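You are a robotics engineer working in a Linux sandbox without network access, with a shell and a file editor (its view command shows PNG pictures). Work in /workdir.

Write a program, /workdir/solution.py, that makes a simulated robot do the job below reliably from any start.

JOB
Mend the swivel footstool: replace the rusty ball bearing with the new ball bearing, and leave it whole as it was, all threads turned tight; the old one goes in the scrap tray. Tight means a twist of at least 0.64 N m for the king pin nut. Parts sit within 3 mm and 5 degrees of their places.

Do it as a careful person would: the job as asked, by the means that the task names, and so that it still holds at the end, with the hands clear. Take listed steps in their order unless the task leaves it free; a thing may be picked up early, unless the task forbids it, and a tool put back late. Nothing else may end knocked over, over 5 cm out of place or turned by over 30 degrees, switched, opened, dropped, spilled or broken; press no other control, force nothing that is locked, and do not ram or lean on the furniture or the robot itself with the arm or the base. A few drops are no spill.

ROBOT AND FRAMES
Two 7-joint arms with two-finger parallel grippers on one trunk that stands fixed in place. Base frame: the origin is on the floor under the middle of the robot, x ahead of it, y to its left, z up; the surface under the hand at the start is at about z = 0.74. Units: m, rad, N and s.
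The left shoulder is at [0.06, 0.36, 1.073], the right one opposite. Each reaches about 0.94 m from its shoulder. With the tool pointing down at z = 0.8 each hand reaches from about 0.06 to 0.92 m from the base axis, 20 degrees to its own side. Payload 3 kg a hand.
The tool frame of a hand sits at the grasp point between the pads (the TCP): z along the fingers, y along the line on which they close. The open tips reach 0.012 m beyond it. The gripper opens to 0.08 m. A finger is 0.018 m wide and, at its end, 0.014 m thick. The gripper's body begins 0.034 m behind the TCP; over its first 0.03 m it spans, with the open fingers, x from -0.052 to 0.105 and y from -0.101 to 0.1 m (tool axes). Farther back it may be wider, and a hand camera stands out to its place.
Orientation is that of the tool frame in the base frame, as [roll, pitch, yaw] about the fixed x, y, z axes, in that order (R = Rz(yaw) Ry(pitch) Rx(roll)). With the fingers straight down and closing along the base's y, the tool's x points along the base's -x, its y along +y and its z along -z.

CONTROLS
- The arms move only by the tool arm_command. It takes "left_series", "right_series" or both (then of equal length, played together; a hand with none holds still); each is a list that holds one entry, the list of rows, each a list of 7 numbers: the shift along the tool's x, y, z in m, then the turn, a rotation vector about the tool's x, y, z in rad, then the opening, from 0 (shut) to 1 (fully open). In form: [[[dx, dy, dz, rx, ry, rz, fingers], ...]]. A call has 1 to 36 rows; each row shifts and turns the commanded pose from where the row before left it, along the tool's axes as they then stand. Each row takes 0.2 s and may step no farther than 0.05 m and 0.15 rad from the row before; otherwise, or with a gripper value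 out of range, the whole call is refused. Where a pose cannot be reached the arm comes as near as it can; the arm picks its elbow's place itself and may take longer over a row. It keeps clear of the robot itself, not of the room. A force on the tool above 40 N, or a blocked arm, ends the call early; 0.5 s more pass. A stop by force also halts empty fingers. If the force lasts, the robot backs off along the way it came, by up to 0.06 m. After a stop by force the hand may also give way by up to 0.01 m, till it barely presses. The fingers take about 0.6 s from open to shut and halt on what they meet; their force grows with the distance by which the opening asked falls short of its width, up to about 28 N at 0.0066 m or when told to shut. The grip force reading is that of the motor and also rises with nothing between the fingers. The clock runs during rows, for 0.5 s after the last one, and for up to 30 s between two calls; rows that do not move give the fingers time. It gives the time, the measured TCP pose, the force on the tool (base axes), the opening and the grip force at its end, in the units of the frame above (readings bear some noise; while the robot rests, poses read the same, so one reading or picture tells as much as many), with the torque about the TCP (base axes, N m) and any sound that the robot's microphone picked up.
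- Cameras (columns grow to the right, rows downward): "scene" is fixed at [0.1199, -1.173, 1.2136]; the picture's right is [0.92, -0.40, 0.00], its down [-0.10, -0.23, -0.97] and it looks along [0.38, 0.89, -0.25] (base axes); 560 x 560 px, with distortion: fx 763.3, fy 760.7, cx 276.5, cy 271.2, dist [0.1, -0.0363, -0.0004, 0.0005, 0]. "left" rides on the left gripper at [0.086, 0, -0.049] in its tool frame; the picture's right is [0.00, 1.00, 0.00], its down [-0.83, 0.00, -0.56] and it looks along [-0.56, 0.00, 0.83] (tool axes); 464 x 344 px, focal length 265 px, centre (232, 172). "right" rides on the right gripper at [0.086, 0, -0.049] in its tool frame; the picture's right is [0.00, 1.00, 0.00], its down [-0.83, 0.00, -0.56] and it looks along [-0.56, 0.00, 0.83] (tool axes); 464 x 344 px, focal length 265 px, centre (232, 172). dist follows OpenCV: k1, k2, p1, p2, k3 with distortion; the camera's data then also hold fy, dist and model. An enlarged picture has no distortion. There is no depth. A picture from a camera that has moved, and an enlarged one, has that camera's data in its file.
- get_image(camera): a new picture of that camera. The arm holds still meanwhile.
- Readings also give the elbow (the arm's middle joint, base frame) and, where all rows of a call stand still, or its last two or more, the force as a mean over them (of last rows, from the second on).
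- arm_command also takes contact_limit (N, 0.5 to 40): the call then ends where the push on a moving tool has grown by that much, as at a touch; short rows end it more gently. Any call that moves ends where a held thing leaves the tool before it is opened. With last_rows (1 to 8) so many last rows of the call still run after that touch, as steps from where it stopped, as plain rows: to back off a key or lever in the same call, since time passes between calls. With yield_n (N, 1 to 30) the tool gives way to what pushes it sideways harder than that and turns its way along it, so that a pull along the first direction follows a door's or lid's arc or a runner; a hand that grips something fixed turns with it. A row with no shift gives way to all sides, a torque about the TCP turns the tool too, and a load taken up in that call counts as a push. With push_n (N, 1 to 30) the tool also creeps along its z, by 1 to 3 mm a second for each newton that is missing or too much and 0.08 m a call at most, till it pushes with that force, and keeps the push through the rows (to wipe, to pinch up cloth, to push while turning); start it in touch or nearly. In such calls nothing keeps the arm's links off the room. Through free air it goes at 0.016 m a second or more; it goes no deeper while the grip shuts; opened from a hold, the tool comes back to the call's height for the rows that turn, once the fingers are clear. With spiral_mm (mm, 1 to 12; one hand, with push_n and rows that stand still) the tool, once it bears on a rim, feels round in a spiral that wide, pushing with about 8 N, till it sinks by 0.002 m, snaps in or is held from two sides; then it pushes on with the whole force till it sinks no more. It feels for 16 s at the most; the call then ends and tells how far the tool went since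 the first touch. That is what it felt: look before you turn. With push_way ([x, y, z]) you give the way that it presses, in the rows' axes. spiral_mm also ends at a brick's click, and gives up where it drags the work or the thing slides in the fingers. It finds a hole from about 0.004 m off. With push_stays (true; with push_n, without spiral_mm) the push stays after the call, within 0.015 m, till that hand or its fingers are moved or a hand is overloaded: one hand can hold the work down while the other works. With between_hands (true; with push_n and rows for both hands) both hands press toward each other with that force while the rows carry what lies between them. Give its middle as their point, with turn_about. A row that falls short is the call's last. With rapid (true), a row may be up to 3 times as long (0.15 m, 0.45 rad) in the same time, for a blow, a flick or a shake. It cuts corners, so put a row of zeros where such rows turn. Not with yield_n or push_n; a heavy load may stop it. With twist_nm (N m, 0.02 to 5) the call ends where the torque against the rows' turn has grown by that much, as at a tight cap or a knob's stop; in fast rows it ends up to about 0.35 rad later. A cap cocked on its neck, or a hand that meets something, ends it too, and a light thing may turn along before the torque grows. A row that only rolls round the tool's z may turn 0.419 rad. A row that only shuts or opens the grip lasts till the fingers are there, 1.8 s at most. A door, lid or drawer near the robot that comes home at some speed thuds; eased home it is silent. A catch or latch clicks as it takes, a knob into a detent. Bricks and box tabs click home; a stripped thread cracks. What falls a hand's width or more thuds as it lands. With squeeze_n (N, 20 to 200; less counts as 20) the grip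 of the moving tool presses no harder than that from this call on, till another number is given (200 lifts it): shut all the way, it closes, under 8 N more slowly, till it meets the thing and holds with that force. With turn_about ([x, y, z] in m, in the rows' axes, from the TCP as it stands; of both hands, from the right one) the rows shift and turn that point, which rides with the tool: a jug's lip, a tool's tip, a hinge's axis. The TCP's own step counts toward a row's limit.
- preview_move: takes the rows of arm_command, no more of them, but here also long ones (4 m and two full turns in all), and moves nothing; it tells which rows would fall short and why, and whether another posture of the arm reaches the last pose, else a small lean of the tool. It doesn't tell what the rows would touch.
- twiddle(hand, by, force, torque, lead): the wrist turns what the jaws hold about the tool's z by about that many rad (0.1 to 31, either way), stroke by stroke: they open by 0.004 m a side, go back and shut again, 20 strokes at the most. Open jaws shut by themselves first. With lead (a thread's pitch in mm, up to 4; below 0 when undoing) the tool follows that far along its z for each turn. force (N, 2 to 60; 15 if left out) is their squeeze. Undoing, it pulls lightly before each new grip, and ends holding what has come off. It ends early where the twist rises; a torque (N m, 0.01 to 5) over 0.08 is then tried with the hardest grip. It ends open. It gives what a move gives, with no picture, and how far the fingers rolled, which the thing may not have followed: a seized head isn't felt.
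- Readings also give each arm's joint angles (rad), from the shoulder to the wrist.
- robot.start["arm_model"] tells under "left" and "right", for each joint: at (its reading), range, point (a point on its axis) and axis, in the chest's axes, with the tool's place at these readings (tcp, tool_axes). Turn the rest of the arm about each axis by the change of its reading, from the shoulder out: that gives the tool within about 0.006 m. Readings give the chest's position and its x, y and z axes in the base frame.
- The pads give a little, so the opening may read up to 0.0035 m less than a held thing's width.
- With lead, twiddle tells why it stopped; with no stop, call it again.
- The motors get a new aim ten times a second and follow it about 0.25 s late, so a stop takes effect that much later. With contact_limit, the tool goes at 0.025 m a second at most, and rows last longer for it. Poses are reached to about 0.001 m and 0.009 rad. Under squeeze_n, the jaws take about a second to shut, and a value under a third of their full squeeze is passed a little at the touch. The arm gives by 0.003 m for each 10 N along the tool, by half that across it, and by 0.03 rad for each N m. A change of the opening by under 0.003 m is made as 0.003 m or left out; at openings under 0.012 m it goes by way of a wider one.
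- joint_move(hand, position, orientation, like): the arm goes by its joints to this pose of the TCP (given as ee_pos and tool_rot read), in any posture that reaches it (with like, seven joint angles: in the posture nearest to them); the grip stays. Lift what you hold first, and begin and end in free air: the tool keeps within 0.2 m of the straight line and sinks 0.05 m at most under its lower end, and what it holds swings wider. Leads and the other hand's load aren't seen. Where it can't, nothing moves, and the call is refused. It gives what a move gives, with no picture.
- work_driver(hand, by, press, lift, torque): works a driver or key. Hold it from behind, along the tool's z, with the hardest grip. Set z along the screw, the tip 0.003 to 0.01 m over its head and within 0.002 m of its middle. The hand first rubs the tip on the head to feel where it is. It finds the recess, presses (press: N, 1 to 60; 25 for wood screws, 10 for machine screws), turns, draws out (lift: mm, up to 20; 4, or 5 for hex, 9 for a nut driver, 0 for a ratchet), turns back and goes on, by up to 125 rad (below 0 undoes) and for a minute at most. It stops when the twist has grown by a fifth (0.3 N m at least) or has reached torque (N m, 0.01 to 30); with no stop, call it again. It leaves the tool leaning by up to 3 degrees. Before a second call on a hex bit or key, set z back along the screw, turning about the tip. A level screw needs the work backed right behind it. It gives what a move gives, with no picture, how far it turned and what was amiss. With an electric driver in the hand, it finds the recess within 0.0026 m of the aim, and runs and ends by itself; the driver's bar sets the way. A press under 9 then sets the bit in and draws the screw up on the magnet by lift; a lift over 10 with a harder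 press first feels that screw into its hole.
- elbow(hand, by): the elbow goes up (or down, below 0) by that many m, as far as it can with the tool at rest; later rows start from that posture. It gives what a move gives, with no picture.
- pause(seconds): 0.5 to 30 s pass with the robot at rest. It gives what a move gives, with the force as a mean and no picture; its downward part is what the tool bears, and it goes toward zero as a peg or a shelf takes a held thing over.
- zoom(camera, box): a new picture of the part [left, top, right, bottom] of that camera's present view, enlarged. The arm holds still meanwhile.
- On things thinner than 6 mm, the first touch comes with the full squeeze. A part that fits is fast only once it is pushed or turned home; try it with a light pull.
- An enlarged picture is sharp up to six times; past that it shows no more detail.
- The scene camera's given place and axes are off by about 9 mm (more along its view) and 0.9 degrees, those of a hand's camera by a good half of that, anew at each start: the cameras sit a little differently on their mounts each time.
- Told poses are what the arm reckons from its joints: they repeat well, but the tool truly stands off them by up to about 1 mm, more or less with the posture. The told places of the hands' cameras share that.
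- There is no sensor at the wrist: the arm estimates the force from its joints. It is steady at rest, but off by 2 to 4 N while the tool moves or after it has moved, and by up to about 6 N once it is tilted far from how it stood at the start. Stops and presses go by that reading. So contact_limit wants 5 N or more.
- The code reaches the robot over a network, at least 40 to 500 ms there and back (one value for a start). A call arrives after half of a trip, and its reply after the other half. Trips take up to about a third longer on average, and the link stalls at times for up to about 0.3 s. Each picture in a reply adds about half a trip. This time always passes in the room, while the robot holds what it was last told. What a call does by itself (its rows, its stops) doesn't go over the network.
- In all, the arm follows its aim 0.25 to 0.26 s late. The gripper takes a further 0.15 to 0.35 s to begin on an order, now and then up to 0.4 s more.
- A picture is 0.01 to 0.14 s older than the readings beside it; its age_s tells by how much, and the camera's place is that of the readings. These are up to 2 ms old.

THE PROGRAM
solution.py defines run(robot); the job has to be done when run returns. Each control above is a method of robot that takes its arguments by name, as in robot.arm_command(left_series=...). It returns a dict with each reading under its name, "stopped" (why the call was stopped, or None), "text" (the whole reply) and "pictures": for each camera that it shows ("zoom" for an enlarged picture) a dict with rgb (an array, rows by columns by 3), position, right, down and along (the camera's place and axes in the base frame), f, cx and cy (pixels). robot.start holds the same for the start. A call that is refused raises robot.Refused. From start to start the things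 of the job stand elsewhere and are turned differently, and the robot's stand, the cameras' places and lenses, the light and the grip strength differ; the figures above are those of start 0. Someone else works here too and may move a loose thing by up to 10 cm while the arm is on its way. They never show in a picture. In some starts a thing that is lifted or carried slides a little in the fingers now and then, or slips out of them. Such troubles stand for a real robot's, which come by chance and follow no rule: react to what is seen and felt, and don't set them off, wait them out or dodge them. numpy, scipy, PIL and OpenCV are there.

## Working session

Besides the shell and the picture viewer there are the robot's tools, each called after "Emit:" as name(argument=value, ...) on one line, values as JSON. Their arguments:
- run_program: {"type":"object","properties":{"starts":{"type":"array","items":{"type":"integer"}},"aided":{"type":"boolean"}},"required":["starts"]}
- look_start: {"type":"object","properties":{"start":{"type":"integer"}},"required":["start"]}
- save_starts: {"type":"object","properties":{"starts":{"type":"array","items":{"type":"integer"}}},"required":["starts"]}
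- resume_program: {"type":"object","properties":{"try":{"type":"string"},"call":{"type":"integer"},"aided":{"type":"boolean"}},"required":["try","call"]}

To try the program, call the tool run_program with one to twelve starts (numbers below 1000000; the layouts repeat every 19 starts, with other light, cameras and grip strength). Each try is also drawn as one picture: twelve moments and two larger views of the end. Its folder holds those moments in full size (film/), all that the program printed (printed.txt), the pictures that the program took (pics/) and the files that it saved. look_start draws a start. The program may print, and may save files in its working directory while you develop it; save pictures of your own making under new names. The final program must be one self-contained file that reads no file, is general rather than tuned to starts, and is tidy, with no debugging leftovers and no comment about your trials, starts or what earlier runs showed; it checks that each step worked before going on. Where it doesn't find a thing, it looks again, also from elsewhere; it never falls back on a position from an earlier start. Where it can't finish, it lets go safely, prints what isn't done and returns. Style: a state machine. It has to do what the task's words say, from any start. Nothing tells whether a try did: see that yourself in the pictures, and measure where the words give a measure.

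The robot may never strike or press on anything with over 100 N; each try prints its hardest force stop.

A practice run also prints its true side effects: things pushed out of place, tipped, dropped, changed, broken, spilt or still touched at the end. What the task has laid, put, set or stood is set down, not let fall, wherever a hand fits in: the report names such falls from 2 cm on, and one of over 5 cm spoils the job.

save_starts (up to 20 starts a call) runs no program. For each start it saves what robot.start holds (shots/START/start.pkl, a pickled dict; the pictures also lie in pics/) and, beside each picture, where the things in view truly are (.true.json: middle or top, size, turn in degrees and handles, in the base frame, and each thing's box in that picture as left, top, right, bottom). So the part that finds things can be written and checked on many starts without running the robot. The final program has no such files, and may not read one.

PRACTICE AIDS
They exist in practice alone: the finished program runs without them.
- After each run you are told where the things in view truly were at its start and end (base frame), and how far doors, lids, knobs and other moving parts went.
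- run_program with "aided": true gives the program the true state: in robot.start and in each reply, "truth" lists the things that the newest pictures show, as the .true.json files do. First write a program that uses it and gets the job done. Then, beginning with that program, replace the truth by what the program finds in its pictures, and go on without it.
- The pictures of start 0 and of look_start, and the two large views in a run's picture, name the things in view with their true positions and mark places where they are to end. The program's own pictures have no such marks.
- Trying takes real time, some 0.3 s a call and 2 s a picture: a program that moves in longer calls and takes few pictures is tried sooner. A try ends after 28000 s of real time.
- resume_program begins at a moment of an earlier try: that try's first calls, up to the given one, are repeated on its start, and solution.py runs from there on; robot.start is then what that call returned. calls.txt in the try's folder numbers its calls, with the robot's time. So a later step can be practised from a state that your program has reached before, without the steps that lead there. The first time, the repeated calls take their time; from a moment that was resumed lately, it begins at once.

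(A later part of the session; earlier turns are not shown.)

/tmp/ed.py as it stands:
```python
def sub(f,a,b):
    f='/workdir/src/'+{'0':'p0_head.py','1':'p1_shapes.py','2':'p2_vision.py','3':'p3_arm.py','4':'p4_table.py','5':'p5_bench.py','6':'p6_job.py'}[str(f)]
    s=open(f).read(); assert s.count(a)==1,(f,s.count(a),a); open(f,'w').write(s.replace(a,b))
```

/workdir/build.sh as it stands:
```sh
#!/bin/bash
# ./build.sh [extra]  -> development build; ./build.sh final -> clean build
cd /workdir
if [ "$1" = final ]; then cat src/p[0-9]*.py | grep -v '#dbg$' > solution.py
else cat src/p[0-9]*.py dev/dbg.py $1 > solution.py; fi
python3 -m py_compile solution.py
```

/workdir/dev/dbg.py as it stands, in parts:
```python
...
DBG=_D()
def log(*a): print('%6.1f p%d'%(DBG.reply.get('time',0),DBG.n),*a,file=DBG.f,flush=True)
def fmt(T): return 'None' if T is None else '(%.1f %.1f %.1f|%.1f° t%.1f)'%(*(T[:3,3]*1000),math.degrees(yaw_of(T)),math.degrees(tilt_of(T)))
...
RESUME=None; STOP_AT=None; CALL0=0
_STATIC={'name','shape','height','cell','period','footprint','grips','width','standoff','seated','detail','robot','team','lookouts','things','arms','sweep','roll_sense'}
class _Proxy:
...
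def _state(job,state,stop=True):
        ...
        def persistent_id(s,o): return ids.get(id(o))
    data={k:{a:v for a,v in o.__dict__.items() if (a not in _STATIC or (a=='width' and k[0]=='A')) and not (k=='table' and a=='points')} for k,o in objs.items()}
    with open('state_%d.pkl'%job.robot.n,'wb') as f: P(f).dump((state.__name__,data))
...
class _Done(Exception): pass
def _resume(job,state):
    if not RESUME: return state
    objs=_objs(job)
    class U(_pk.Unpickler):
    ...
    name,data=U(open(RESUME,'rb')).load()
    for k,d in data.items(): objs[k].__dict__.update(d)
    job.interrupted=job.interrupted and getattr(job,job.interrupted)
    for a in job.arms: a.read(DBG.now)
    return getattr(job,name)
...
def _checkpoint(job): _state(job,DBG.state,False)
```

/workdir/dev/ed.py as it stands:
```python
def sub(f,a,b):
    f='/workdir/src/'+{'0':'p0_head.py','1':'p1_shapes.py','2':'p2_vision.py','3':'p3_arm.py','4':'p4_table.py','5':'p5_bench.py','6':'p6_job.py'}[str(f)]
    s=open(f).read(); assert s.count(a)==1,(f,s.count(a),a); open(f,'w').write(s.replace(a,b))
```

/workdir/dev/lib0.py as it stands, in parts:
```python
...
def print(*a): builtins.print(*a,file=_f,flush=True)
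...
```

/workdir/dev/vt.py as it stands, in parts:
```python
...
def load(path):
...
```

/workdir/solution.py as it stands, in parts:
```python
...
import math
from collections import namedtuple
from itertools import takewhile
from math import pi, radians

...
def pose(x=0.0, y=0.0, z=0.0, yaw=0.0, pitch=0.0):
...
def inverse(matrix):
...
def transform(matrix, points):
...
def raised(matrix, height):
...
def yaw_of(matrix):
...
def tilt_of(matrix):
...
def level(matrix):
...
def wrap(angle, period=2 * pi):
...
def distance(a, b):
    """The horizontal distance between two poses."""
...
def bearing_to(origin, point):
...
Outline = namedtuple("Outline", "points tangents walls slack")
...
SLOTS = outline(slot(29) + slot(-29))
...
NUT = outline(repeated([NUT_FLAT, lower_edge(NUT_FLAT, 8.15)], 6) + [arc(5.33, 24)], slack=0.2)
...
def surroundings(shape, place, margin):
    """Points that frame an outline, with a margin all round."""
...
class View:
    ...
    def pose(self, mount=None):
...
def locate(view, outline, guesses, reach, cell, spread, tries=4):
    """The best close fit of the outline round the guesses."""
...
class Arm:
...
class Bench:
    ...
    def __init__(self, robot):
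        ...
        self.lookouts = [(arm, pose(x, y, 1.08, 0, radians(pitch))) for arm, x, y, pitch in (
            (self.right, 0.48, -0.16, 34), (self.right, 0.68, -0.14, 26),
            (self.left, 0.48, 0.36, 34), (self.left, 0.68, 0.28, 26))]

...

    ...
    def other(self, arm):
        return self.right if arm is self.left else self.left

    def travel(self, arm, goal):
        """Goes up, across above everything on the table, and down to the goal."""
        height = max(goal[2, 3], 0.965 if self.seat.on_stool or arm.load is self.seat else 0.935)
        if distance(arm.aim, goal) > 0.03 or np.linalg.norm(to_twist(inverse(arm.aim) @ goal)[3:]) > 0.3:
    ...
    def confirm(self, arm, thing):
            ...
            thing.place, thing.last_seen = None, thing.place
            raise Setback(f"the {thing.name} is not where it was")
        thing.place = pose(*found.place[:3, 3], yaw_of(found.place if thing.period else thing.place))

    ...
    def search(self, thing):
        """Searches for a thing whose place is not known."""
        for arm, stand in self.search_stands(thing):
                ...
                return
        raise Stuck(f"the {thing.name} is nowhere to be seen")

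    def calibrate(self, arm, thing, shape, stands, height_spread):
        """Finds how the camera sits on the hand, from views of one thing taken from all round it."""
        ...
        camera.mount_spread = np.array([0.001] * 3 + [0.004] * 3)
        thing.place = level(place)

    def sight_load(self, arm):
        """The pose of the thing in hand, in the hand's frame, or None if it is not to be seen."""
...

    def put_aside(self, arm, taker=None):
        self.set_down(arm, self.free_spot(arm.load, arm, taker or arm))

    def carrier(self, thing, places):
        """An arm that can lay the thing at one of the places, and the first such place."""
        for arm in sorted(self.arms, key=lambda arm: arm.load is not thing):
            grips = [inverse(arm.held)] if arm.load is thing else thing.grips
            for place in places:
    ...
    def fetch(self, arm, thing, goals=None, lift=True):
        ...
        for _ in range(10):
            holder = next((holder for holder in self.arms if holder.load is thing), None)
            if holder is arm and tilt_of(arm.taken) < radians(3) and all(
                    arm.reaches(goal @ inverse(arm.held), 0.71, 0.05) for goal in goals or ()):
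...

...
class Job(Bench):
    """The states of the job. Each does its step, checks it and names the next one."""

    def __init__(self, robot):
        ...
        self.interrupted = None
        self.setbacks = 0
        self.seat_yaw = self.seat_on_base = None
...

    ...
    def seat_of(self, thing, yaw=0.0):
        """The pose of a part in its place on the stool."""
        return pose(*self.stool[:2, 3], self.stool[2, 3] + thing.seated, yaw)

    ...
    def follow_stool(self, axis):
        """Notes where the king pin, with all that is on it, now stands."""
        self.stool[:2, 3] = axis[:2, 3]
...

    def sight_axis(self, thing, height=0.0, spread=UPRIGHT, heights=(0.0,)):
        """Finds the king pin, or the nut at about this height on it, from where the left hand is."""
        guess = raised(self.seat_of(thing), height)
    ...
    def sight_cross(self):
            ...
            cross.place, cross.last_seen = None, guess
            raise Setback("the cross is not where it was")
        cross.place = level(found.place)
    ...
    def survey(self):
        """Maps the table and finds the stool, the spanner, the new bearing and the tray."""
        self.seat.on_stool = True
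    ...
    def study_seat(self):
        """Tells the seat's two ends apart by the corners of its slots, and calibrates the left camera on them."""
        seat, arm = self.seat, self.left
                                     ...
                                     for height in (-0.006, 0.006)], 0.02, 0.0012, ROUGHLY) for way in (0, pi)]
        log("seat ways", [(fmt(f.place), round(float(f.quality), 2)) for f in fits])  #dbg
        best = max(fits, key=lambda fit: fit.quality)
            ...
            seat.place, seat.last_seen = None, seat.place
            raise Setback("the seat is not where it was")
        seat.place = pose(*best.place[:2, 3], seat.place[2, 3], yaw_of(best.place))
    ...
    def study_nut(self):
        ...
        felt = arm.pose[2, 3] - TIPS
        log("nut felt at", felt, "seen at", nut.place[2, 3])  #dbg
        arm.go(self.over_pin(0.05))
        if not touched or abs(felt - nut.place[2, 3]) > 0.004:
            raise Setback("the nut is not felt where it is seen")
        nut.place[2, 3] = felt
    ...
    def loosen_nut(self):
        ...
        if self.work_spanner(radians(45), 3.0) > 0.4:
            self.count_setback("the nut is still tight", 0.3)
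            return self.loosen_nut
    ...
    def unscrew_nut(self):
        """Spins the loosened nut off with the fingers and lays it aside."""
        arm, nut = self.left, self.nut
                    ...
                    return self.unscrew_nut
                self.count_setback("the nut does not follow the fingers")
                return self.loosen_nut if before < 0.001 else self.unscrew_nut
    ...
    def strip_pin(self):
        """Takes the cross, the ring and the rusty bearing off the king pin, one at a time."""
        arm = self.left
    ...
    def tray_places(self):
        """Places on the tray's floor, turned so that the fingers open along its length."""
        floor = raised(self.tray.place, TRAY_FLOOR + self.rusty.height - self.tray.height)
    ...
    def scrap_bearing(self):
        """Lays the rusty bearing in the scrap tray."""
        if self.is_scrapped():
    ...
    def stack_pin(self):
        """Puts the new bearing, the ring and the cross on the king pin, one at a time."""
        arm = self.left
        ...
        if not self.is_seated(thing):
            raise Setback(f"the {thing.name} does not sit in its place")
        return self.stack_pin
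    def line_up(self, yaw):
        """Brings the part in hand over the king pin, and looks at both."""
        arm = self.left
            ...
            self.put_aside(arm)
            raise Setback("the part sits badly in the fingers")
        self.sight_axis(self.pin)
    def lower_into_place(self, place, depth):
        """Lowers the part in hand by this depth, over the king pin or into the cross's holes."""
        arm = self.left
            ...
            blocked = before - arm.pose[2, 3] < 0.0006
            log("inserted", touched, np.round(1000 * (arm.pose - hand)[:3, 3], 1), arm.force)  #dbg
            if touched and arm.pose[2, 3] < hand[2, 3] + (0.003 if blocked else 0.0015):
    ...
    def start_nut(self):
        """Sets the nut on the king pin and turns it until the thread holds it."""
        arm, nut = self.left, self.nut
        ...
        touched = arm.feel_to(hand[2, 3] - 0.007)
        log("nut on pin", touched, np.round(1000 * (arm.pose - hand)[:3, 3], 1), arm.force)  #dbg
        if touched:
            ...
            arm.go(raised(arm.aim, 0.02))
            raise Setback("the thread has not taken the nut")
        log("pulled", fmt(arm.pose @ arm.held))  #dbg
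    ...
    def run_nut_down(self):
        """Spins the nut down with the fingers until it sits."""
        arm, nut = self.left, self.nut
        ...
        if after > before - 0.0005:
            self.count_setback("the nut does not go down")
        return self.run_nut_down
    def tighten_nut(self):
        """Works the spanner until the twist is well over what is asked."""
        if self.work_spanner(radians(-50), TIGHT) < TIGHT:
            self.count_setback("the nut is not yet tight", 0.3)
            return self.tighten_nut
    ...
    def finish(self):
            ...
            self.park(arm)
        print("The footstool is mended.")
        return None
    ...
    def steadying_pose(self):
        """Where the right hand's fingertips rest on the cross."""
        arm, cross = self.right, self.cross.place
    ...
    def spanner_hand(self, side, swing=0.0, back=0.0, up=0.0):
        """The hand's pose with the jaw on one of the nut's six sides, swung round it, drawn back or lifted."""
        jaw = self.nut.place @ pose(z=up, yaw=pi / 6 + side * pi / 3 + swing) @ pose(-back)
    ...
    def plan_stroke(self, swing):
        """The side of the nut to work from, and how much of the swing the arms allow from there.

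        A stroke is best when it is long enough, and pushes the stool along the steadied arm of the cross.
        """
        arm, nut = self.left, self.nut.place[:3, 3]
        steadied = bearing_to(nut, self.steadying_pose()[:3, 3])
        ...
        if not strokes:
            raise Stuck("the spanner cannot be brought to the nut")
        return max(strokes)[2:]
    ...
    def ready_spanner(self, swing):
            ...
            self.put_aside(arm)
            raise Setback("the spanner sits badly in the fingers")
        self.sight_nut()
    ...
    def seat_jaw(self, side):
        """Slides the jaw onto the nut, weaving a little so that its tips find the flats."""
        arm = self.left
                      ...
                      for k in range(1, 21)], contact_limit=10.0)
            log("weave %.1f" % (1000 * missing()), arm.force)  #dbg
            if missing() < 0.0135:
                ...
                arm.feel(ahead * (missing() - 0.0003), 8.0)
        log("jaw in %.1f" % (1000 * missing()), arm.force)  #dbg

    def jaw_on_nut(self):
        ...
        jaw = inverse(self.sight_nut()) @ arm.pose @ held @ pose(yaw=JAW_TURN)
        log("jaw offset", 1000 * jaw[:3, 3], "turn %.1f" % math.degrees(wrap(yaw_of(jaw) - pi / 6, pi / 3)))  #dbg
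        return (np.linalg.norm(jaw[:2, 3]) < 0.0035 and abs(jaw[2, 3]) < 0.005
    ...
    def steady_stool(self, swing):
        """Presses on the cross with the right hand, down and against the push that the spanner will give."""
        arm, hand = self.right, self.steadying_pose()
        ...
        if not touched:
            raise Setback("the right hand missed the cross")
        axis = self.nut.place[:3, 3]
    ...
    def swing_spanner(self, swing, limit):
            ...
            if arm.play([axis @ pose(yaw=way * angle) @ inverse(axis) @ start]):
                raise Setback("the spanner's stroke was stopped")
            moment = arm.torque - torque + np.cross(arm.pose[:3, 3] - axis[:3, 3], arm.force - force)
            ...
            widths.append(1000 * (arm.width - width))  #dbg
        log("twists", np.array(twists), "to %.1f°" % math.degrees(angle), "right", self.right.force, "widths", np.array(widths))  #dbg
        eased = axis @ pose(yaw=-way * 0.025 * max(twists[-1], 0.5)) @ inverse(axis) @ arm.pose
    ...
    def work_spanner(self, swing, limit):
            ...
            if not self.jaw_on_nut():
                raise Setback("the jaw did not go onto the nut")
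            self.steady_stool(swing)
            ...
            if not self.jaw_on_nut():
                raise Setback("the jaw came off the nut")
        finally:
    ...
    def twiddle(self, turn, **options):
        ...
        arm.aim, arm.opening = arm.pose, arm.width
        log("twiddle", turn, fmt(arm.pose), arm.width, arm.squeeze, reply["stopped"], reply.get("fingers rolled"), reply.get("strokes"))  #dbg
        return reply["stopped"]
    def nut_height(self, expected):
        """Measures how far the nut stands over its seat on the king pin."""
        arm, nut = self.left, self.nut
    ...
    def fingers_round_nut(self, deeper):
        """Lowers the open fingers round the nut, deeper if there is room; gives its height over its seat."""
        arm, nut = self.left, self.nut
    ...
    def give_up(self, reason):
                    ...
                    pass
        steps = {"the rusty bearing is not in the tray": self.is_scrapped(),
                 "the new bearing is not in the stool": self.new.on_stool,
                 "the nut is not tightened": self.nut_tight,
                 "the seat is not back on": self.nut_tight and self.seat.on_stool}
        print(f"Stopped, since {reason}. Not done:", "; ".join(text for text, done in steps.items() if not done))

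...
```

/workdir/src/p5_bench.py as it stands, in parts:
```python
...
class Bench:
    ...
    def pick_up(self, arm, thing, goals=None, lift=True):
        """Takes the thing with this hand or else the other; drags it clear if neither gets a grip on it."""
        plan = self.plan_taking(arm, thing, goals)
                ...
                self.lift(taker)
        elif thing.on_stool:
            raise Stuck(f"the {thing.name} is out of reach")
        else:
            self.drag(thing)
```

```bash
cd /workdir && cp -r src /tmp/src_b && cat > src/p6_job.py <<'E'
# ---------------------------------------------------------------- the job

PITCH = 0.0015
PRESS, PRESS_RADIUS = 32.0, 0.08
TRAY_FLOOR = 0.004
TWIST_AIM, TWIST_ENOUGH, TWIST_LOOSE = 1.2, 1.0, 0.4
SETBACK_LIMIT = 20


class Job(Bench):
    """The states of the job. Each does its step, checks it and names the next one."""

    def __init__(self, robot):
        super().__init__(robot)
        self.interrupted = None
        self.setbacks = self.failed_strokes = 0
        self.seat_on_base = 0.0
        self.nut_tight = False

    def run(self):
        state = self.survey
        state = _resume(self, state)  #dbg
        while state:
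            _state(self, state)  #dbg
            if state not in (self.recover, self.tidy):
                self.interrupted = state
            try:
                try:
                    state = state()
                except (Setback, self.robot.Refused, np.linalg.LinAlgError, cv2.error) as setback:
                    self.count_setback(setback, 0.5 if isinstance(setback, Lost) else 1.0)
                    state = self.recover
            except Stuck as reason:
                state = self.give_up_step(reason)

    # ---- the stool

    def over_pin(self, height, roll=0.0):
        return self.over(self.left, self.stool[:3, 3], height, roll)

    def seat_of(self, thing, yaw=0.0):
        """The pose of a part in its place on the stool."""
        return pose(*self.stool[:2, 3], self.stool[2, 3] + thing.seated, yaw)

    def is_seated(self, thing):
        return (thing.on_stool and thing.place is not None
                and abs(thing.place[2, 3] - self.seat_of(thing)[2, 3]) < 0.0022)

    def seat_yaw(self):
        """The seat's turn when it stands on the base as it did at first."""
        return yaw_of(self.base.place) + self.seat_on_base

    def follow_stool(self, axis):
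        """Notes where the king pin, with all that is on it, now stands."""
        self.stool[:2, 3] = axis[:2, 3]
        for thing in self.things:
            if thing.on_stool and thing.place is not None:
                thing.place[:2, 3] = axis[:2, 3]

    def sight_axis(self, thing, height=0.0, spread=UPRIGHT, heights=(0.0,)):
        """Finds the king pin, or the nut at about this height on it, from where the left hand is."""
        guess = raised(self.seat_of(thing), height)
        for reach in (0.004, 0.02):
            found = self.sight(self.left, thing, guess, reach, None, spread, None, heights)
            if found:
                thing.place = level(found.place)
                self.follow_stool(thing.place)
                return thing.place
        thing.lose(guess)
        raise Setback(f"the {thing.name} is not where it was")

    def sight_cross(self):
        arm, cross = self.left, self.cross
        self.use(arm, self.over_pin(0.1))
        guess = self.seat_of(cross, yaw_of(cross.place))
        found = self.sight(arm, cross, guess, 0.006, 0.1) or self.sight(arm, cross, guess, 0.03, pi / 4)
        if not found:
            cross.lose(guess)
            raise Setback("the cross is not where it was")
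        cross.place = level(found.place)

    def sight_base(self):
        """Notes how the base's feet are turned, within an eighth of a turn of how they were."""
        arm, base = self.left, self.base
        guess = pose(*self.stool[:2, 3], TABLE + base.height, yaw_of(base.place))
        for roll in (0.0, -1.0, 1.0):
            self.use(arm, self.over_pin(0.15, roll) @ pose(-0.04))
            found = self.sight(arm, base, guess, 0.004, pi / 4, least=0.3)
            if found:
                base.place = level(found.place)
                return

    def swivel(self, yaw):
        """Grips the seat on the stool and swivels it, with the cross under it, to this turn."""
        arm, seat = self.left, self.seat
        turned = self.seat_of(seat, yaw)
        self.fetch(arm, seat, [turned], lift=False)
        arm.go(turned @ inverse(self.seat_of(seat, yaw_of(seat.place))) @ arm.aim)
        seat.place = level(arm.pose @ arm.held)
        self.cross.place = self.seat_of(self.cross, yaw)

    # ---- states: taking stock

    def survey(self):
        """Maps the table and finds the stool, the spanner, the new bearing and the tray."""
        self.seat.on_stool = True
        for arm, lookout in self.lookouts:
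            self.use(arm, lookout)
            for opening in (0.0, arm.FULL_OPENING):
                arm.set_fingers(opening)
                self.table.add(arm.look())
            if lookout[0, 3] > 0.6:
                for thing in [self.seat] if arm is self.left else [self.spanner, self.new, self.tray]:
                    if thing.place is None:
                        self.scan(arm, thing)
        for thing in (self.seat, self.new, self.spanner, self.tray):
            if thing.place is None:
                self.search(thing)
        return self.study_spanner

    def study_spanner(self):
        """Calibrates the right camera on the spanner."""
        self.calibrate(self.right, self.spanner, self.spanner.shape,
                       [(0, -0.02, 0.26), (-50, 0.0, 0.2), (30, 0.0, 0.2), (90, 0.02, 0.2), (150, 0.04, 0.2),
                        (60, 0.0, 0.27)], 0.0005)
        return self.study_seat

    def study_seat(self):
        """Tells the seat's two ends apart by the corners of its slots, and calibrates the left camera on them."""
        seat, arm = self.seat, self.left
        self.use(arm, self.over(arm, seat.place[:3, 3], 0.17) @ pose(-0.02))
        view = arm.look(surroundings(SLOTS, seat.place, 0.02))
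        fits = [locate(view, SLOTS, [seat.place @ pose(z=height, yaw=way + turn) for turn in (-0.08, 0, 0.08)
                                     for height in (-0.006, 0.006)], 0.02, 0.0012, ROUGHLY) for way in (0, pi)]
        log("seat ways", [(fmt(f.place), round(float(f.quality), 2)) for f in fits])  #dbg
        best = max(fits, key=lambda fit: fit.quality)
        if best.quality < SURE:
            seat.lose(seat.place)
            raise Setback("the seat is not where it was")
        seat.place = pose(*best.place[:2, 3], seat.place[2, 3], yaw_of(best.place))
        self.calibrate(arm, seat, SLOTS, [(0, -0.02, 0.17), (-70, 0.0, 0.08), (-150, 0.0, 0.08),
                                          (-100, -0.02, 0.17), (20, 0.0, 0.08), (95, 0.0, 0.08)], 0.0005)
        self.stool = raised(seat.place, -seat.seated)
        self.base.place = seat.place.copy()
        for thing in (self.nut, self.cross, self.ring, self.rusty, self.pin):
            thing.on_stool, thing.place = True, self.seat_of(thing, yaw_of(seat.place))
        return self.lift_seat

    # ---- states: taking the stool apart

    def lift_seat(self):
        """Swivels the seat until an arm of the cross points at the right shoulder, lifts it off and lays it aside."""
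        arm = self.left
        if self.seat.on_stool:
            toward = bearing_to(self.stool[:3, 3], self.right.shoulder)
            self.swivel(self.seat_yaw() + wrap(toward - self.seat_yaw(), pi / 2))
            self.lift(arm)
        if arm.load:
            self.put_aside(arm)
        return self.study_nut

    def study_nut(self):
        """Feels the height of the nut, refines the camera's mount on its sharp edges, and looks at the base."""
        arm, nut = self.left, self.nut
        arm.opening = 0.006
        self.use(arm, self.over_pin(0.05))
        self.sight_axis(nut, 0.0, LYING, (-0.002, 0.0, 0.002))
        arm.go(self.over_pin(TIPS + 0.008))
        touched = arm.feel((0, 0, -0.016), 6.0, 0.0015)
        felt = arm.pose[2, 3] - TIPS
        log("nut felt at", felt, "seen at", nut.place[2, 3])  #dbg
        arm.go(self.over_pin(0.05))
        if not touched or abs(felt - nut.place[2, 3]) > 0.004:
            raise Setback("the nut is not felt where it is seen")
        nut.place[2, 3] = felt
        arm.opening = 0.05
        self.calibrate(arm, nut, NUT, [(0, 0.0, 0.03), (-90, 0.0, 0.03), (-180, 0.0, 0.03), (-150, 0.055, 0.03),
                                       (-60, 0.0, 0.13), (30, 0.055, 0.03), (90, 0.0, 0.03)], 0.0001)
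        self.stool[2, 3] = nut.place[2, 3]
        self.follow_stool(nut.place)
        seat_yaw = self.seat_yaw()
        self.sight_base()
        self.seat_on_base = seat_yaw - yaw_of(self.base.place)
        return self.loosen_nut

    def loosen_nut(self):
        """Works the spanner until the nut turns freely; where that cannot be told, the fingers try it."""
        if self.failed_strokes % 3 == 2:
            self.failed_strokes += 1
            return self.unscrew_nut
        swing, twist = self.work_spanner(radians(45), 3.0)
        if twist < TWIST_LOOSE or swing > radians(35):
            self.failed_strokes = 0
            return self.unscrew_nut
        self.count_setback("the nut is still tight", 0.5)
        return self.loosen_nut

    def unscrew_nut(self):
        """Spins the loosened nut off with the fingers and lays it aside."""
        arm, nut = self.left, self.nut
        if arm.load is self.spanner:
            self.put_aside(arm)
        if nut.on_stool and not arm.load:
            before = self.fingers_round_nut(0.003)
            self.twiddle(-8.0 if before < 0.001 else -16.0)
            if arm.squeeze < 5 or abs(arm.width - nut.width) > 0.004:
                arm.go(raised(arm.aim, 0.02), 0.005)
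                if self.nut_height(before + 0.002) > before + 0.001:
                    return self.unscrew_nut
                self.count_setback("the nut does not follow the fingers")
                return self.loosen_nut if before < 0.001 else self.unscrew_nut
            arm.load, arm.opening = nut, 0.0
            arm.held = arm.taken = pose(y=arm.midline) @ inverse(nut.grips[0])
        if nut.on_stool:
            self.lift(arm)
        if arm.load:
            self.put_aside(arm)
        self.failed_strokes = 0
        return self.strip_pin

    def strip_pin(self):
        """Takes the cross, the ring and the rusty bearing off the king pin, one at a time."""
        arm = self.left
        if not arm.load:
            thing = next((thing for thing in (self.cross, self.ring, self.rusty) if thing.on_stool), None)
            if thing is None:
                return self.scrap_bearing
            self.fetch(arm, thing)
        elif arm.load.on_stool:
            self.lift(arm)
        if arm.load is self.rusty:
            return self.scrap_bearing
        self.put_aside(arm)
        return self.strip_pin

    def tray_places(self):
        """Places on the tray's floor, turned so that the fingers open along its length."""
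        floor = raised(self.tray.place, TRAY_FLOOR + self.rusty.height - self.tray.height)
        return [floor @ pose(yaw=way + turn) for turn in (0, -0.3, 0.3) for way in (-pi / 2, pi / 2)]

    def is_scrapped(self):
        rusty, tray = self.rusty, self.tray
        if rusty.place is None or tray.place is None:
            return False
        x, y, z = (inverse(tray.place) @ rusty.place)[:3, 3]
        return abs(x) < 0.036 and abs(y) < 0.026 and z < -0.005 and tilt_of(rusty.place) < radians(10)

    def scrap_bearing(self):
        """Lays the rusty bearing in the scrap tray."""
        if self.is_scrapped():
            return self.stack_pin
        if self.tray.place is None:
            self.search(self.tray)
        arm, place = self.carrier(self.rusty, self.tray_places())
        self.fetch(arm, self.rusty)
        self.use(arm, raised(place @ inverse(arm.held), 0.13))
        self.confirm(arm, self.tray)
        carrier, place = self.carrier(self.rusty, self.tray_places())
        if carrier is arm:
            self.set_down(arm, place)
        self.count_setback(None, 0.2)
        return self.scrap_bearing

    # ---- states: putting it together

    def stack_pin(self):
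        """Puts the new bearing, the ring and the cross on the king pin, one at a time."""
        arm = self.left
        thing = next((thing for thing in (self.new, self.ring, self.cross) if not self.is_seated(thing)), None)
        if thing is None:
            return self.start_nut
        if thing is self.cross:
            yaw = yaw_of(thing.home)
            self.fetch(arm, thing, [self.seat_of(thing, yaw)])
        else:
            self.fetch(arm, thing)
            yaw = yaw_of(self.over_pin(0.0) @ arm.held)
        self.line_up(yaw)
        self.lower_into_place(self.seat_of(thing, yaw), thing.height - thing.seated)
        thing.on_stool = True
        self.release(arm)
        self.confirm(arm, thing)
        if not self.is_seated(thing):
            raise Setback(f"the {thing.name} does not sit in its place")
        return self.stack_pin

    def line_up(self, yaw):
        """Brings the part in hand over the king pin, and looks at both."""
        arm = self.left
        self.use(arm, pose(*self.stool[:2, 3], self.stool[2, 3] + 0.06, yaw) @ inverse(arm.held))
        if not self.check_grip(arm) or tilt_of(arm.held) > radians(8):
            self.put_aside(arm)
            raise Setback("the part sits badly in the fingers")
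        self.sight_axis(self.pin)

    def lower_into_place(self, place, depth):
        """Lowers the part in hand by this depth, over the king pin or into the cross's holes."""
        arm, thing = self.left, self.left.load
        hand = place @ inverse(arm.held)
        arm.go(raised(hand, depth + 0.01))
        arm.settle(raised(hand, depth + 0.003))
        spirals = [3.0, 5.0]
        for _ in range(8):
            before = arm.pose[2, 3]
            touched = arm.feel_to(hand[2, 3] - 0.007, 8.0)
            blocked = before - arm.pose[2, 3] < 0.0006
            log("inserted", touched, np.round(1000 * (arm.pose - hand)[:3, 3], 1), arm.force)  #dbg
            if touched and arm.pose[2, 3] < hand[2, 3] + (0.003 if blocked else 0.0015):
                return
            if not touched or (blocked and not spirals):
                break
            if blocked:
                arm.play([arm.aim] * 2, push_n=8.0, spiral_mm=spirals.pop(0))
                arm.aim = arm.pose
                log("spiral", fmt(arm.pose), DBG.reply["stopped"])  #dbg
        arm.go(raised(arm.aim, hand[2, 3] + depth + 0.01 - arm.pose[2, 3]), 0.004)
        self.put_aside(arm)
        raise Setback(f"the {thing.name} does not go into its place")

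    def start_nut(self):
        """Sets the nut on the king pin and turns it until the thread holds it."""
        arm, nut = self.left, self.nut
        if nut.on_stool and not arm.load:
            return self.run_nut_down
        self.fetch(arm, nut)
        if not self.is_seated(self.cross):
            return self.stack_pin
        yaw = yaw_of(self.over_pin(0.0, radians(105)) @ arm.held)
        self.line_up(yaw)
        hand = raised(self.seat_of(nut, yaw), nut.height) @ inverse(arm.held)
        arm.go(raised(hand, 0.01))
        arm.settle(raised(hand, 0.003))
        touched = arm.feel_to(hand[2, 3] - 0.007)
        log("nut on pin", touched, np.round(1000 * (arm.pose - hand)[:3, 3], 1), arm.force)  #dbg
        if touched:
            start = arm.aim @ arm.held
            arm.play([raised(start @ pose(yaw=-angle), -0.002 - PITCH * angle / (2 * pi)) @ inverse(arm.held)
                      for angle in np.linspace(0, radians(300), 40)])
            log("turned", fmt(start), fmt(arm.pose @ arm.held), arm.force, arm.torque)  #dbg
            arm.go(arm.pose)
        if not touched or not arm.feel((0, 0, 0.005), 6.0, 0.001):
            arm.go(raised(arm.aim, 0.02))
            raise Setback("the thread has not taken the nut")
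        log("pulled", fmt(arm.pose @ arm.held))  #dbg
        nut.on_stool = True
        self.release(arm)
        return self.run_nut_down

    def run_nut_down(self):
        """Spins the nut down with the fingers until it sits."""
        arm, nut = self.left, self.nut
        if not nut.on_stool:
            return self.start_nut
        before = self.fingers_round_nut(0.0)
        stopped = self.twiddle(min(16.0, 2 * pi * max(before, 0.0) / PITCH + 2.0), torque=0.15)
        arm.go(raised(arm.aim, 0.02), 0.005)
        after = self.nut_height(max(0.0, before - 0.003))
        if stopped and after < 0.001:
            return self.tighten_nut
        if after > before - 0.0005:
            self.count_setback("the nut does not go down")
        return self.run_nut_down

    def tighten_nut(self):
        """Works the spanner until the twist is well over what is asked."""
        _, twist = self.work_spanner(radians(-50), TWIST_AIM)
        if twist < TWIST_ENOUGH:
            self.count_setback("the nut is not yet tight", 0.5)
            return self.tighten_nut
        self.nut_tight = True
        return self.return_spanner

    def is_returned(self):
        spanner = self.spanner
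        return spanner.place is not None and (spanner.home is None or (
            distance(spanner.place, spanner.home) < 0.025
            and abs(wrap(yaw_of(spanner.place) - yaw_of(spanner.home))) < radians(12)))

    def return_spanner(self):
        """Lays the spanner back where it was taken from."""
        spanner = self.spanner
        if self.is_returned():
            return self.fit_seat
        home = pose(*spanner.home[:2, 3], TABLE + spanner.height, yaw_of(spanner.home))
        arm, place = self.carrier(spanner, [home])
        self.fetch(arm, spanner, [place])
        self.set_down(arm, place)
        self.count_setback(None, 0.2)
        return self.return_spanner

    def fit_seat(self):
        """Lowers the seat's pegs into the cross."""
        arm, seat = self.left, self.seat
        if self.is_seated(seat):
            return self.swivel_seat
        if seat.on_stool:
            self.fetch(arm, seat)
        if arm.load:
            self.put_aside(arm)
        self.nut_height(0.0)
        self.sight_base()
        self.sight_cross()
        yaw = self.seat_yaw() + wrap(yaw_of(self.cross.place) - self.seat_yaw(), pi / 2)
        place = pose(*self.cross.place[:2, 3], self.seat_of(seat)[2, 3], yaw)
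        self.fetch(arm, seat, [place, self.seat_of(seat, self.seat_yaw())])
        self.use(arm, raised(place @ inverse(arm.held), 0.04))
        self.check_grip(arm)
        self.lower_into_place(place, 0.012)
        seat.place, seat.on_stool = level(arm.pose @ arm.held), True
        return self.swivel_seat

    def swivel_seat(self):
        """Swivels the seat back to how it stood, lets go and looks whether it sits."""
        arm, seat = self.left, self.seat
        if not arm.load and not self.is_seated(seat):
            self.count_setback("the seat does not sit in its place")
            return self.fit_seat
        if not arm.load and abs(wrap(yaw_of(seat.place) - self.seat_yaw())) < radians(2.5):
            return self.finish
        self.swivel(self.seat_yaw())
        self.release(arm)
        self.confirm(arm, seat)
        self.count_setback(None, 0.2)
        return self.swivel_seat

    def finish(self):
        """Lays down whatever is still in hand, takes the hands clear and tells how the job stands."""
        troubles = (Setback, Stuck, self.robot.Refused)
        with suppress(*troubles):
            self.leave_stool()
        for arm in self.arms:
            for step in (self.put_aside, self.lower_load, self.release):
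                with suppress(*troubles):
                    if arm.load and (step == self.release or not arm.load.on_stool):
                        step(arm)
            with suppress(*troubles):
                self.park(arm)
        steps = {"the rusty bearing is not in the tray": self.is_scrapped(),
                 "the new bearing is not in the stool": self.new.on_stool,
                 "the nut is not tightened": self.nut_tight,
                 "the spanner is not back in its place": self.is_returned(),
                 "the seat is not back on": self.nut_tight and self.is_seated(self.seat)}
        undone = [text for text, done in steps.items() if not done]
        print("Not done: " + "; ".join(undone) + "." if undone else "The footstool is mended.")
        log("FINISH", undone, "setbacks", self.setbacks)  #dbg
        return None

    # ---- the spanner

    def steadying_pose(self):
        """Where the right hand's fingertips rest on the cross."""
        arm, cross = self.right, self.cross.place
        toward = bearing_to(cross[:3, 3], arm.shoulder)
        way = toward + wrap(yaw_of(cross) - toward, pi / 2)
        point = transform(pose(*cross[:3, 3], way), (PRESS_RADIUS, 0, 0.015))
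        hands = [self.over(arm, point, 0.0) @ pose(pitch=-radians(lean)) for lean in (38, 45, 52)]
        return next((hand for hand in hands if arm.stretch(hand) < 0.69), hands[-1])

    def spanner_hand(self, side, swing=0.0, back=0.0, up=0.0):
        """The hand's pose with the jaw on one of the nut's six sides, swung round it, drawn back or lifted."""
        jaw = self.nut.place @ pose(z=up, yaw=pi / 6 + side * pi / 3 + swing) @ pose(-back)
        return jaw @ pose(yaw=-self.spanner.jaw_turn, pitch=radians(0.5)) @ inverse(self.left.held)

    def plan_stroke(self, swing):
        """The side of the nut to work from, and how much of the swing the arms allow from there.

        A stroke is best when it is long enough, and pushes the stool along the steadied arm of the cross.
        Only where there is no such stroke is the arm taken to the very end of its reach.
        """
        arm, nut = self.left, self.nut.place[:3, 3]
        steadied = bearing_to(nut, self.steadying_pose()[:3, 3])
        hardest = radians(10 if swing > 0 else 28)

        def handle(side, angle):
            return wrap(bearing_to(nut, self.spanner_hand(side, angle)[:3, 3]) - steadied - pi)

        def possible(side, angle, stretch, margin):
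            hands = [self.spanner_hand(side, angle, back) for back in (0.0, 0.008 if angle else 0.024)]
            return -radians(52) < handle(side, angle) < radians(85) and all(
                arm.reaches(hand, stretch, margin) and arm.roll(hand) > arm.roll_range[0] for hand in hands)

        for least, *limits in ((radians(25), 0.71, 0.06), (radians(5), 0.716, -0.2)):
            strokes = []
            for side in range(6):
                *_, end = 0.0, *takewhile(lambda angle: possible(side, angle, *limits), np.linspace(0, swing, 26))
                if abs(end) > least:
                    peak = handle(side, np.clip(end, -hardest, hardest))
                    strokes.append((min(abs(end), radians(20)), abs(peak), side, end))
            log("strokes", [(round(math.degrees(handle(s[2], 0))), round(math.degrees(s[3]))) for s in sorted(strokes, reverse=True)], "failed", self.failed_strokes)  #dbg
            if strokes:
                return sorted(strokes, reverse=True)[self.failed_strokes % len(strokes)][2:]
        raise Stuck("the spanner cannot be brought to the nut")

    def sight_nut(self, side):
        """Looks at the nut past the spanner in hand, from near where the jaw will go on."""
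        arm, hand = self.left, self.spanner_hand(side, up=0.03)
        self.use(arm, min((pose(*hand[:3, :3] @ (-0.03, aside, 0)) @ hand for aside in (-0.032, 0.032)),
                          key=arm.stretch))
        self.sight_axis(self.nut, self.nut.place[2, 3] - self.stool[2, 3], LYING)

    def ready_spanner(self, swing):
        """Brings the spanner over the nut; gives the side to work from and the swing that it allows."""
        arm, spanner = self.left, self.spanner
        if arm.load is None:
            self.sight_cross()
        self.fetch(arm, spanner)
        _checkpoint(self)  #dbg
        self.sight_nut(self.plan_stroke(swing)[0])
        if not self.check_grip(arm) or tilt_of(arm.held) > radians(10):
            spanner.balance(arm.held[2, 0])
            self.put_aside(arm)
            raise Setback("the spanner sits badly in the fingers")
        return self.plan_stroke(swing)

    def seat_jaw(self, side):
        """Slides the jaw onto the nut, weaving a little so that its tips find the flats."""
        arm = self.left
        self.travel(arm, self.spanner_hand(side, 0, 0.024, 0.015))
        self.check_grip(arm)
        arm.settle(self.spanner_hand(side, 0, 0.024, 0.004), 0.001)
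        arm.settle(self.spanner_hand(side, 0, 0.022), 0.0005)
        ahead = (self.spanner_hand(side) - self.spanner_hand(side, 0, 1.0))[:3, 3]
        across = np.cross([0, 0, 1], ahead)

        def missing():
            return (self.spanner_hand(side) - arm.pose)[:3, 3] @ ahead

        for sway in (0.0012, 0.002, 0.0025):
            start, rest = arm.aim, missing() - 0.011
            arm.play([pose(*(ahead * rest * k / 20 + across * sway * math.sin(k * pi / 2))) @ start
                      for k in range(1, 21)], contact_limit=10.0)
            log("weave %.1f" % (1000 * missing()), arm.force)  #dbg
            if missing() < 0.0135:
                break
            arm.settle(self.spanner_hand(side, 0, 0.021), 0.0005)
        for _ in range(2):
            if missing() > 0.0015:
                arm.feel(ahead * (missing() - 0.0003), 8.0)
        log("jaw in %.1f" % (1000 * missing()), arm.force)  #dbg

    def sight_jaw(self):
        """Where the spanner's jaw is, by a look at how it sits in the fingers."""
        arm = self.left
        held = self.sight_load(arm)
        if held is None:
            raise Setback("the spanner's jaw is not to be seen")
        return arm.pose @ held @ pose(yaw=self.spanner.jaw_turn)

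    def is_round_nut(self, jaw):
        """Tells whether the nut is well inside a jaw at this pose, and square with it."""
        jaw = inverse(self.nut.place) @ jaw
        log("jaw offset", 1000 * jaw[:3, 3], "turn %.1f" % math.degrees(wrap(yaw_of(jaw) - pi / 6, pi / 3)))  #dbg
        return (np.linalg.norm(jaw[:2, 3]) < 0.004 and abs(jaw[2, 3]) < 0.005
                and abs(wrap(yaw_of(jaw) - pi / 6, pi / 3)) < radians(10))

    def draw_jaw(self):
        arm = self.left
        jaw = level(arm.pose @ arm.held) @ pose(yaw=self.spanner.jaw_turn)
        arm.go(pose(*(-0.008 * jaw[:3, 0])) @ raised(arm.aim, 0.002), 0.003)
        arm.go(raised(arm.aim, 0.03), 0.005)

    def steady_stool(self, swing):
        """Presses on the cross with the right hand, down and against the push that the spanner will give."""
        arm, hand = self.right, self.steadying_pose()
        arm.opening = 0.005
        self.travel(arm, pose(*(-0.08 * level(hand)[:3, 0])) @ raised(hand, 0.07))
        arm.go(raised(hand, 0.008))
        for _ in range(2):
            touched = arm.feel_to(hand[2, 3] - 0.014)
            if arm.pose[2, 3] < hand[2, 3] + 0.003:
                break
        log("steady", touched, fmt(arm.pose), fmt(hand), arm.stretch(hand))  #dbg
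        if not touched:
            raise Setback("the right hand missed the cross")
        axis = self.nut.place[:3, 3]
        outward = pose(yaw=bearing_to(axis, hand[:3, 3]))[:3, 0]
        push = pose(yaw=bearing_to(axis, self.left.pose[:3, 3]) + math.copysign(pi / 2, swing) + swing / 4)[:3, 0]
        wanted = np.r_[arm.force[:2], PRESS] + 9.0 * (push @ outward) * outward
        for _ in range(3):
            lack = wanted - arm.force
            arm.go(pose(*(-(lack @ outward) * outward / 3000 - [0, 0, lack[2] / 1700])) @ arm.aim, 0.002)
            log("press", arm.force, wanted, fmt(arm.pose), fmt(arm.aim))  #dbg

    def leave_stool(self):
        arm = self.right
        if (self.stool is not None and not arm.load and distance(arm.pose, self.stool) < 0.12
                and arm.pose[2, 3] > PIN_TOP - 0.02 and tilt_of(arm.pose) > radians(30)):
            arm.go(raised(arm.pose, 0.01), 0.004)
            arm.go(pose(*(-0.15 * level(arm.aim)[:3, 0])) @ raised(arm.aim, 0.07))

    def swing_spanner(self, swing, limit):
        """Swings the spanner round the nut and eases off again; gives the angle and the twist at the stroke's end.

        The stroke ends early where the twist reaches the limit, or the shank prises the fingers apart.
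        """
        arm, axis = self.left, pose(*self.nut.place[:3, 3])
        start, way = arm.aim, np.sign(swing)
        arm.play([start] * 2)
        force, torque, width = arm.force, arm.torque, arm.width
        twists, angle = [0.0], 0.0
        widths = []  #dbg
        while angle < abs(swing) and np.mean(twists[-2:]) < limit and arm.width < width + 0.003:
            angle = min(abs(swing), angle + (0.03 if twists[-1] > limit - 0.4 else 0.06))
            if arm.play([axis @ pose(yaw=way * angle) @ inverse(axis) @ start]):
                raise Setback("the spanner's stroke was stopped")
            moment = arm.torque - torque + np.cross(arm.pose[:3, 3] - axis[:3, 3], arm.force - force)
            twists.append(-way * moment[2])
            widths.append(1000 * (arm.width - width))  #dbg
        log("twists", np.array(twists), "to %.1f°" % math.degrees(angle), "right", self.right.force, "widths", np.array(widths))  #dbg
        eased = axis @ pose(yaw=-way * 0.025 * max(twists[-1], 0.5)) @ inverse(axis) @ arm.pose
        arm.go(eased @ pose(yaw=-way * (arm.width - width) / self.spanner.width), 0.003)
        log("eased", arm.width, arm.force - force, arm.torque - torque)  #dbg
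        return angle, np.mean(twists[-2:])

    def work_spanner(self, swing, limit):
        """One stroke of the spanner on the steadied stool; gives its angle and the twist at its end."""
        side, allowed = self.ready_spanner(swing)
        self.failed_strokes += 1
        try:
            self.seat_jaw(side)
            if not self.is_round_nut(self.sight_jaw()):
                raise Setback("the jaw did not go onto the nut")
            self.steady_stool(swing)
            angle, twist = self.swing_spanner(allowed, limit)
            jaw = self.sight_jaw()
        finally:
            self.leave_stool()
            if self.left.load:
                self.draw_jaw()
        if swing < 0:
            self.sight_nut(side)
            if not self.is_round_nut(jaw):
                raise Setback("the jaw came off the nut")
        if angle >= abs(allowed):
            self.failed_strokes = 0
        return angle, twist

    # ---- the nut between the fingers

    def twiddle(self, turn, **options):
        arm = self.left
        reply = self.robot.twiddle(hand=arm.side, by=turn, lead=math.copysign(PITCH * 1000, turn), force=20, **options)
        arm.take_reply(reply)
        arm.aim, arm.opening = arm.pose, arm.width
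        log("twiddle", turn, fmt(arm.pose), arm.width, arm.squeeze, reply["stopped"], reply.get("fingers rolled"), reply.get("strokes"))  #dbg
        return reply["stopped"]

    def nut_height(self, expected):
        """Measures how far the nut stands over its seat on the king pin."""
        arm, nut = self.left, self.nut
        arm.opening = nut.width + 0.012
        self.use(arm, self.over_pin(0.045))
        return self.sight_axis(nut, expected, LYING, np.arange(-0.004, 0.0041, 0.002))[2, 3] - self.stool[2, 3]

    def fingers_round_nut(self, deeper):
        """Lowers the open fingers round the nut, deeper if there is room; gives its height over its seat."""
        arm, nut = self.left, self.nut
        height = self.nut_height(nut.place[2, 3] - self.stool[2, 3])
        plan = self.plan_grip(arm, nut)
        if not plan:
            raise Stuck("the nut is out of reach")
        self.lower_fingers(arm, nut, raised(arm.gripping(*plan), -np.clip(height, 0.0, deeper)), 0.013)
        return height

    # ---- states: when things go wrong

    def count_setback(self, reason, weight=1.0):
        """Keeps count of setbacks and repeats, so that no step goes on for ever."""
        if reason: log("SETBACK", reason)  #dbg
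        self.setbacks += weight
        if self.setbacks > SETBACK_LIMIT:
            raise Stuck(reason or "a step does not come to an end")

    def recover(self):
        """Takes empty hands clear and finds what has gone missing."""
        self.leave_stool()
        for arm in self.arms:
            if not arm.load and arm.pose[2, 3] < 0.93:
                arm.set_fingers(max(arm.opening, arm.width + 0.012))
                arm.go(raised(arm.aim, 0.03), 0.008)
        for thing in self.things:
            missing = thing.place is None and thing.last_seen is not None and not self.holder(thing)
            if missing and not self.lies_on_stool(thing):
                self.search(thing)
                if thing.on_stool and self.stool is not None:
                    self.follow_stool(thing.place)
        return self.tidy

    def lies_on_stool(self, thing):
        """Looks whether a part that went missing over the stool has come to rest on the king pin."""
        if self.stool is None or thing.seated is None or distance(thing.last_seen, self.stool) > 0.05:
            return False
        arm = self.left
        if not arm.load:
            arm.opening = arm.FULL_OPENING
        self.use(arm, self.over_pin(thing.seated + thing.standoff + 0.04))
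        found = self.sight(arm, thing, self.seat_of(thing), 0.006, None, ROUGHLY, None, (0.0, 0.004, 0.008, 0.012))
        if (found and distance(found.place, self.stool) < 0.004 and tilt_of(found.place) < radians(3)
                and found.place[2, 3] > self.seat_of(thing)[2, 3] - 0.003):
            thing.place, thing.on_stool = level(found.place), True
        return thing.place is not None

    def tidy(self):
        """Takes up a fallen thing that leans on or lies over another; then goes back to the interrupted state."""
        thing = next((thing for thing in self.lying() if thing.grips and self.is_askew(thing)
                      and not (thing is self.rusty and self.is_scrapped())), None)
        if thing is None:
            return self.interrupted
        self.count_setback(None, 0.2)
        for arm in self.arms:
            if arm.load:
                self.put_aside(arm)
        self.pick_up(self.left, thing)
        for arm in self.arms:
            if arm.load:
                self.put_aside(arm, self.left)
        return self.recover

    def give_up_step(self, reason):
        """Leaves a step undone: goes on where the stool can be made whole without it, and else ends."""
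        log("STUCK", reason)  #dbg
        print(f"Leaving a step undone, since {reason}.")
        self.setbacks = 0
        for thing in self.things:
            thing.last_seen = None
        return {self.scrap_bearing: self.stack_pin,
                self.return_spanner: self.fit_seat}.get(self.interrupted, self.finish)


def run(robot):
    Job(robot).run()
E
cat > /tmp/e.py <<'E'
exec(open('/workdir/dev/ed.py').read())
sub(0,"from collections import namedtuple\n","from collections import namedtuple\nfrom contextlib import suppress\n")
sub(5,"""            (self.right, 0.48, -0.16, 34), (self.right, 0.68, -0.14, 26),
            (self.left, 0.48, 0.36, 34), (self.left, 0.68, 0.28, 26))]""","""            (self.left, 0.48, 0.36, 34), (self.left, 0.68, 0.28, 26),
            (self.right, 0.48, -0.16, 34), (self.right, 0.68, -0.14, 26))]""")
sub(5,"""        return self.right if arm is self.left else self.left
""","""        return self.right if arm is self.left else self.left

    def holder(self, thing):
        return next((arm for arm in self.arms if arm.load is thing), None)
""")
sub(5,"            holder = next((holder for holder in self.arms if holder.load is thing), None)\n","            holder = self.holder(thing)\n")
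sub(5,"""                return
        raise Stuck(f"the {thing.name} is nowhere to be seen")
""","""                return
        if not (thing.on_stool and thing.tumbles and self.stool is not None):
            raise Stuck(f"the {thing.name} is nowhere to be seen")
        thing.on_stool = False
        self.search(thing)
""")
sub(5,'''        """Searches for a thing whose place is not known."""''','''        """Searches for a thing whose place is not known; one that was on the stool may have fallen off."""''')
sub(5,"""        thing.place = level(place)

    def sight_load""","""        self.note(thing, place)

    def sight_load""")
sub(5,"""    def put_aside(self, arm, taker=None):
        self.set_down(arm, self.free_spot(arm.load, arm, taker or arm))
""","""    def put_aside(self, arm, taker=None):
        self.set_down(arm, self.free_spot(arm.load, arm, taker or arm))

    def lower_load(self, arm):
        \"\"\"Lowers the thing in hand where it is, until something bears it.\"\"\"
        arm.feel_to(TABLE + TIPS + TIP_GAP)
""")
sub(5,"""        elif thing.on_stool:
            raise Stuck(f"the {thing.name} is out of reach")
        else:
""","""        elif thing.on_stool:
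            raise Stuck(f"the {thing.name} is out of reach")
        elif self.cross.on_stool and not self.nut.on_stool and distance(thing.place, self.stool) < 0.17:
            self.pick_up(self.left, self.cross)
        else:
""")
sub(5,'''        """Takes the thing with this hand or else the other; drags it clear if neither gets a grip on it."""''','''        """Takes the thing with this hand or else the other.

        Where neither gets a grip on it, a loose cross that is in the way comes off, or the thing is dragged clear.
        """''')
E
python3 /tmp/e.py
python3 - <<'E'
s=open('/workdir/dev/dbg.py').read()
s=s.replace("if (a not in _STATIC or (a=='width' and k[0]=='A'))","if (a not in _STATIC or (a=='width' and k[0]=='A') or (k=='Tspanner' and a in('shape','detail','grips')))")
s=s.replace("def _resume(job,state):\n","def _resume(job,state):\n    DBG.job=job\n")
s=s.replace("'sweep','roll_sense'}","'sweep','roll_sense','tumbles'}")
s=s.replace("""    data={k:{a:v for a,v""","""    data={k:{a:(tuple(v) if isinstance(v,Outline) else v) for a,v""")
s=s.replace("""    for k,d in data.items(): objs[k].__dict__.update(d)
""","""    for k,d in data.items(): objs[k].__dict__.update(d)
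    job.spanner.shape,job.spanner.detail=Outline(*job.spanner.shape),Outline(*job.spanner.detail)
""")
open('/workdir/dev/dbg.py','w').write(s)
E
./build.sh && python3 -m pyflakes solution.py 2>&1 | head -20
```

```text
python3.13: No module named pyflakes
```

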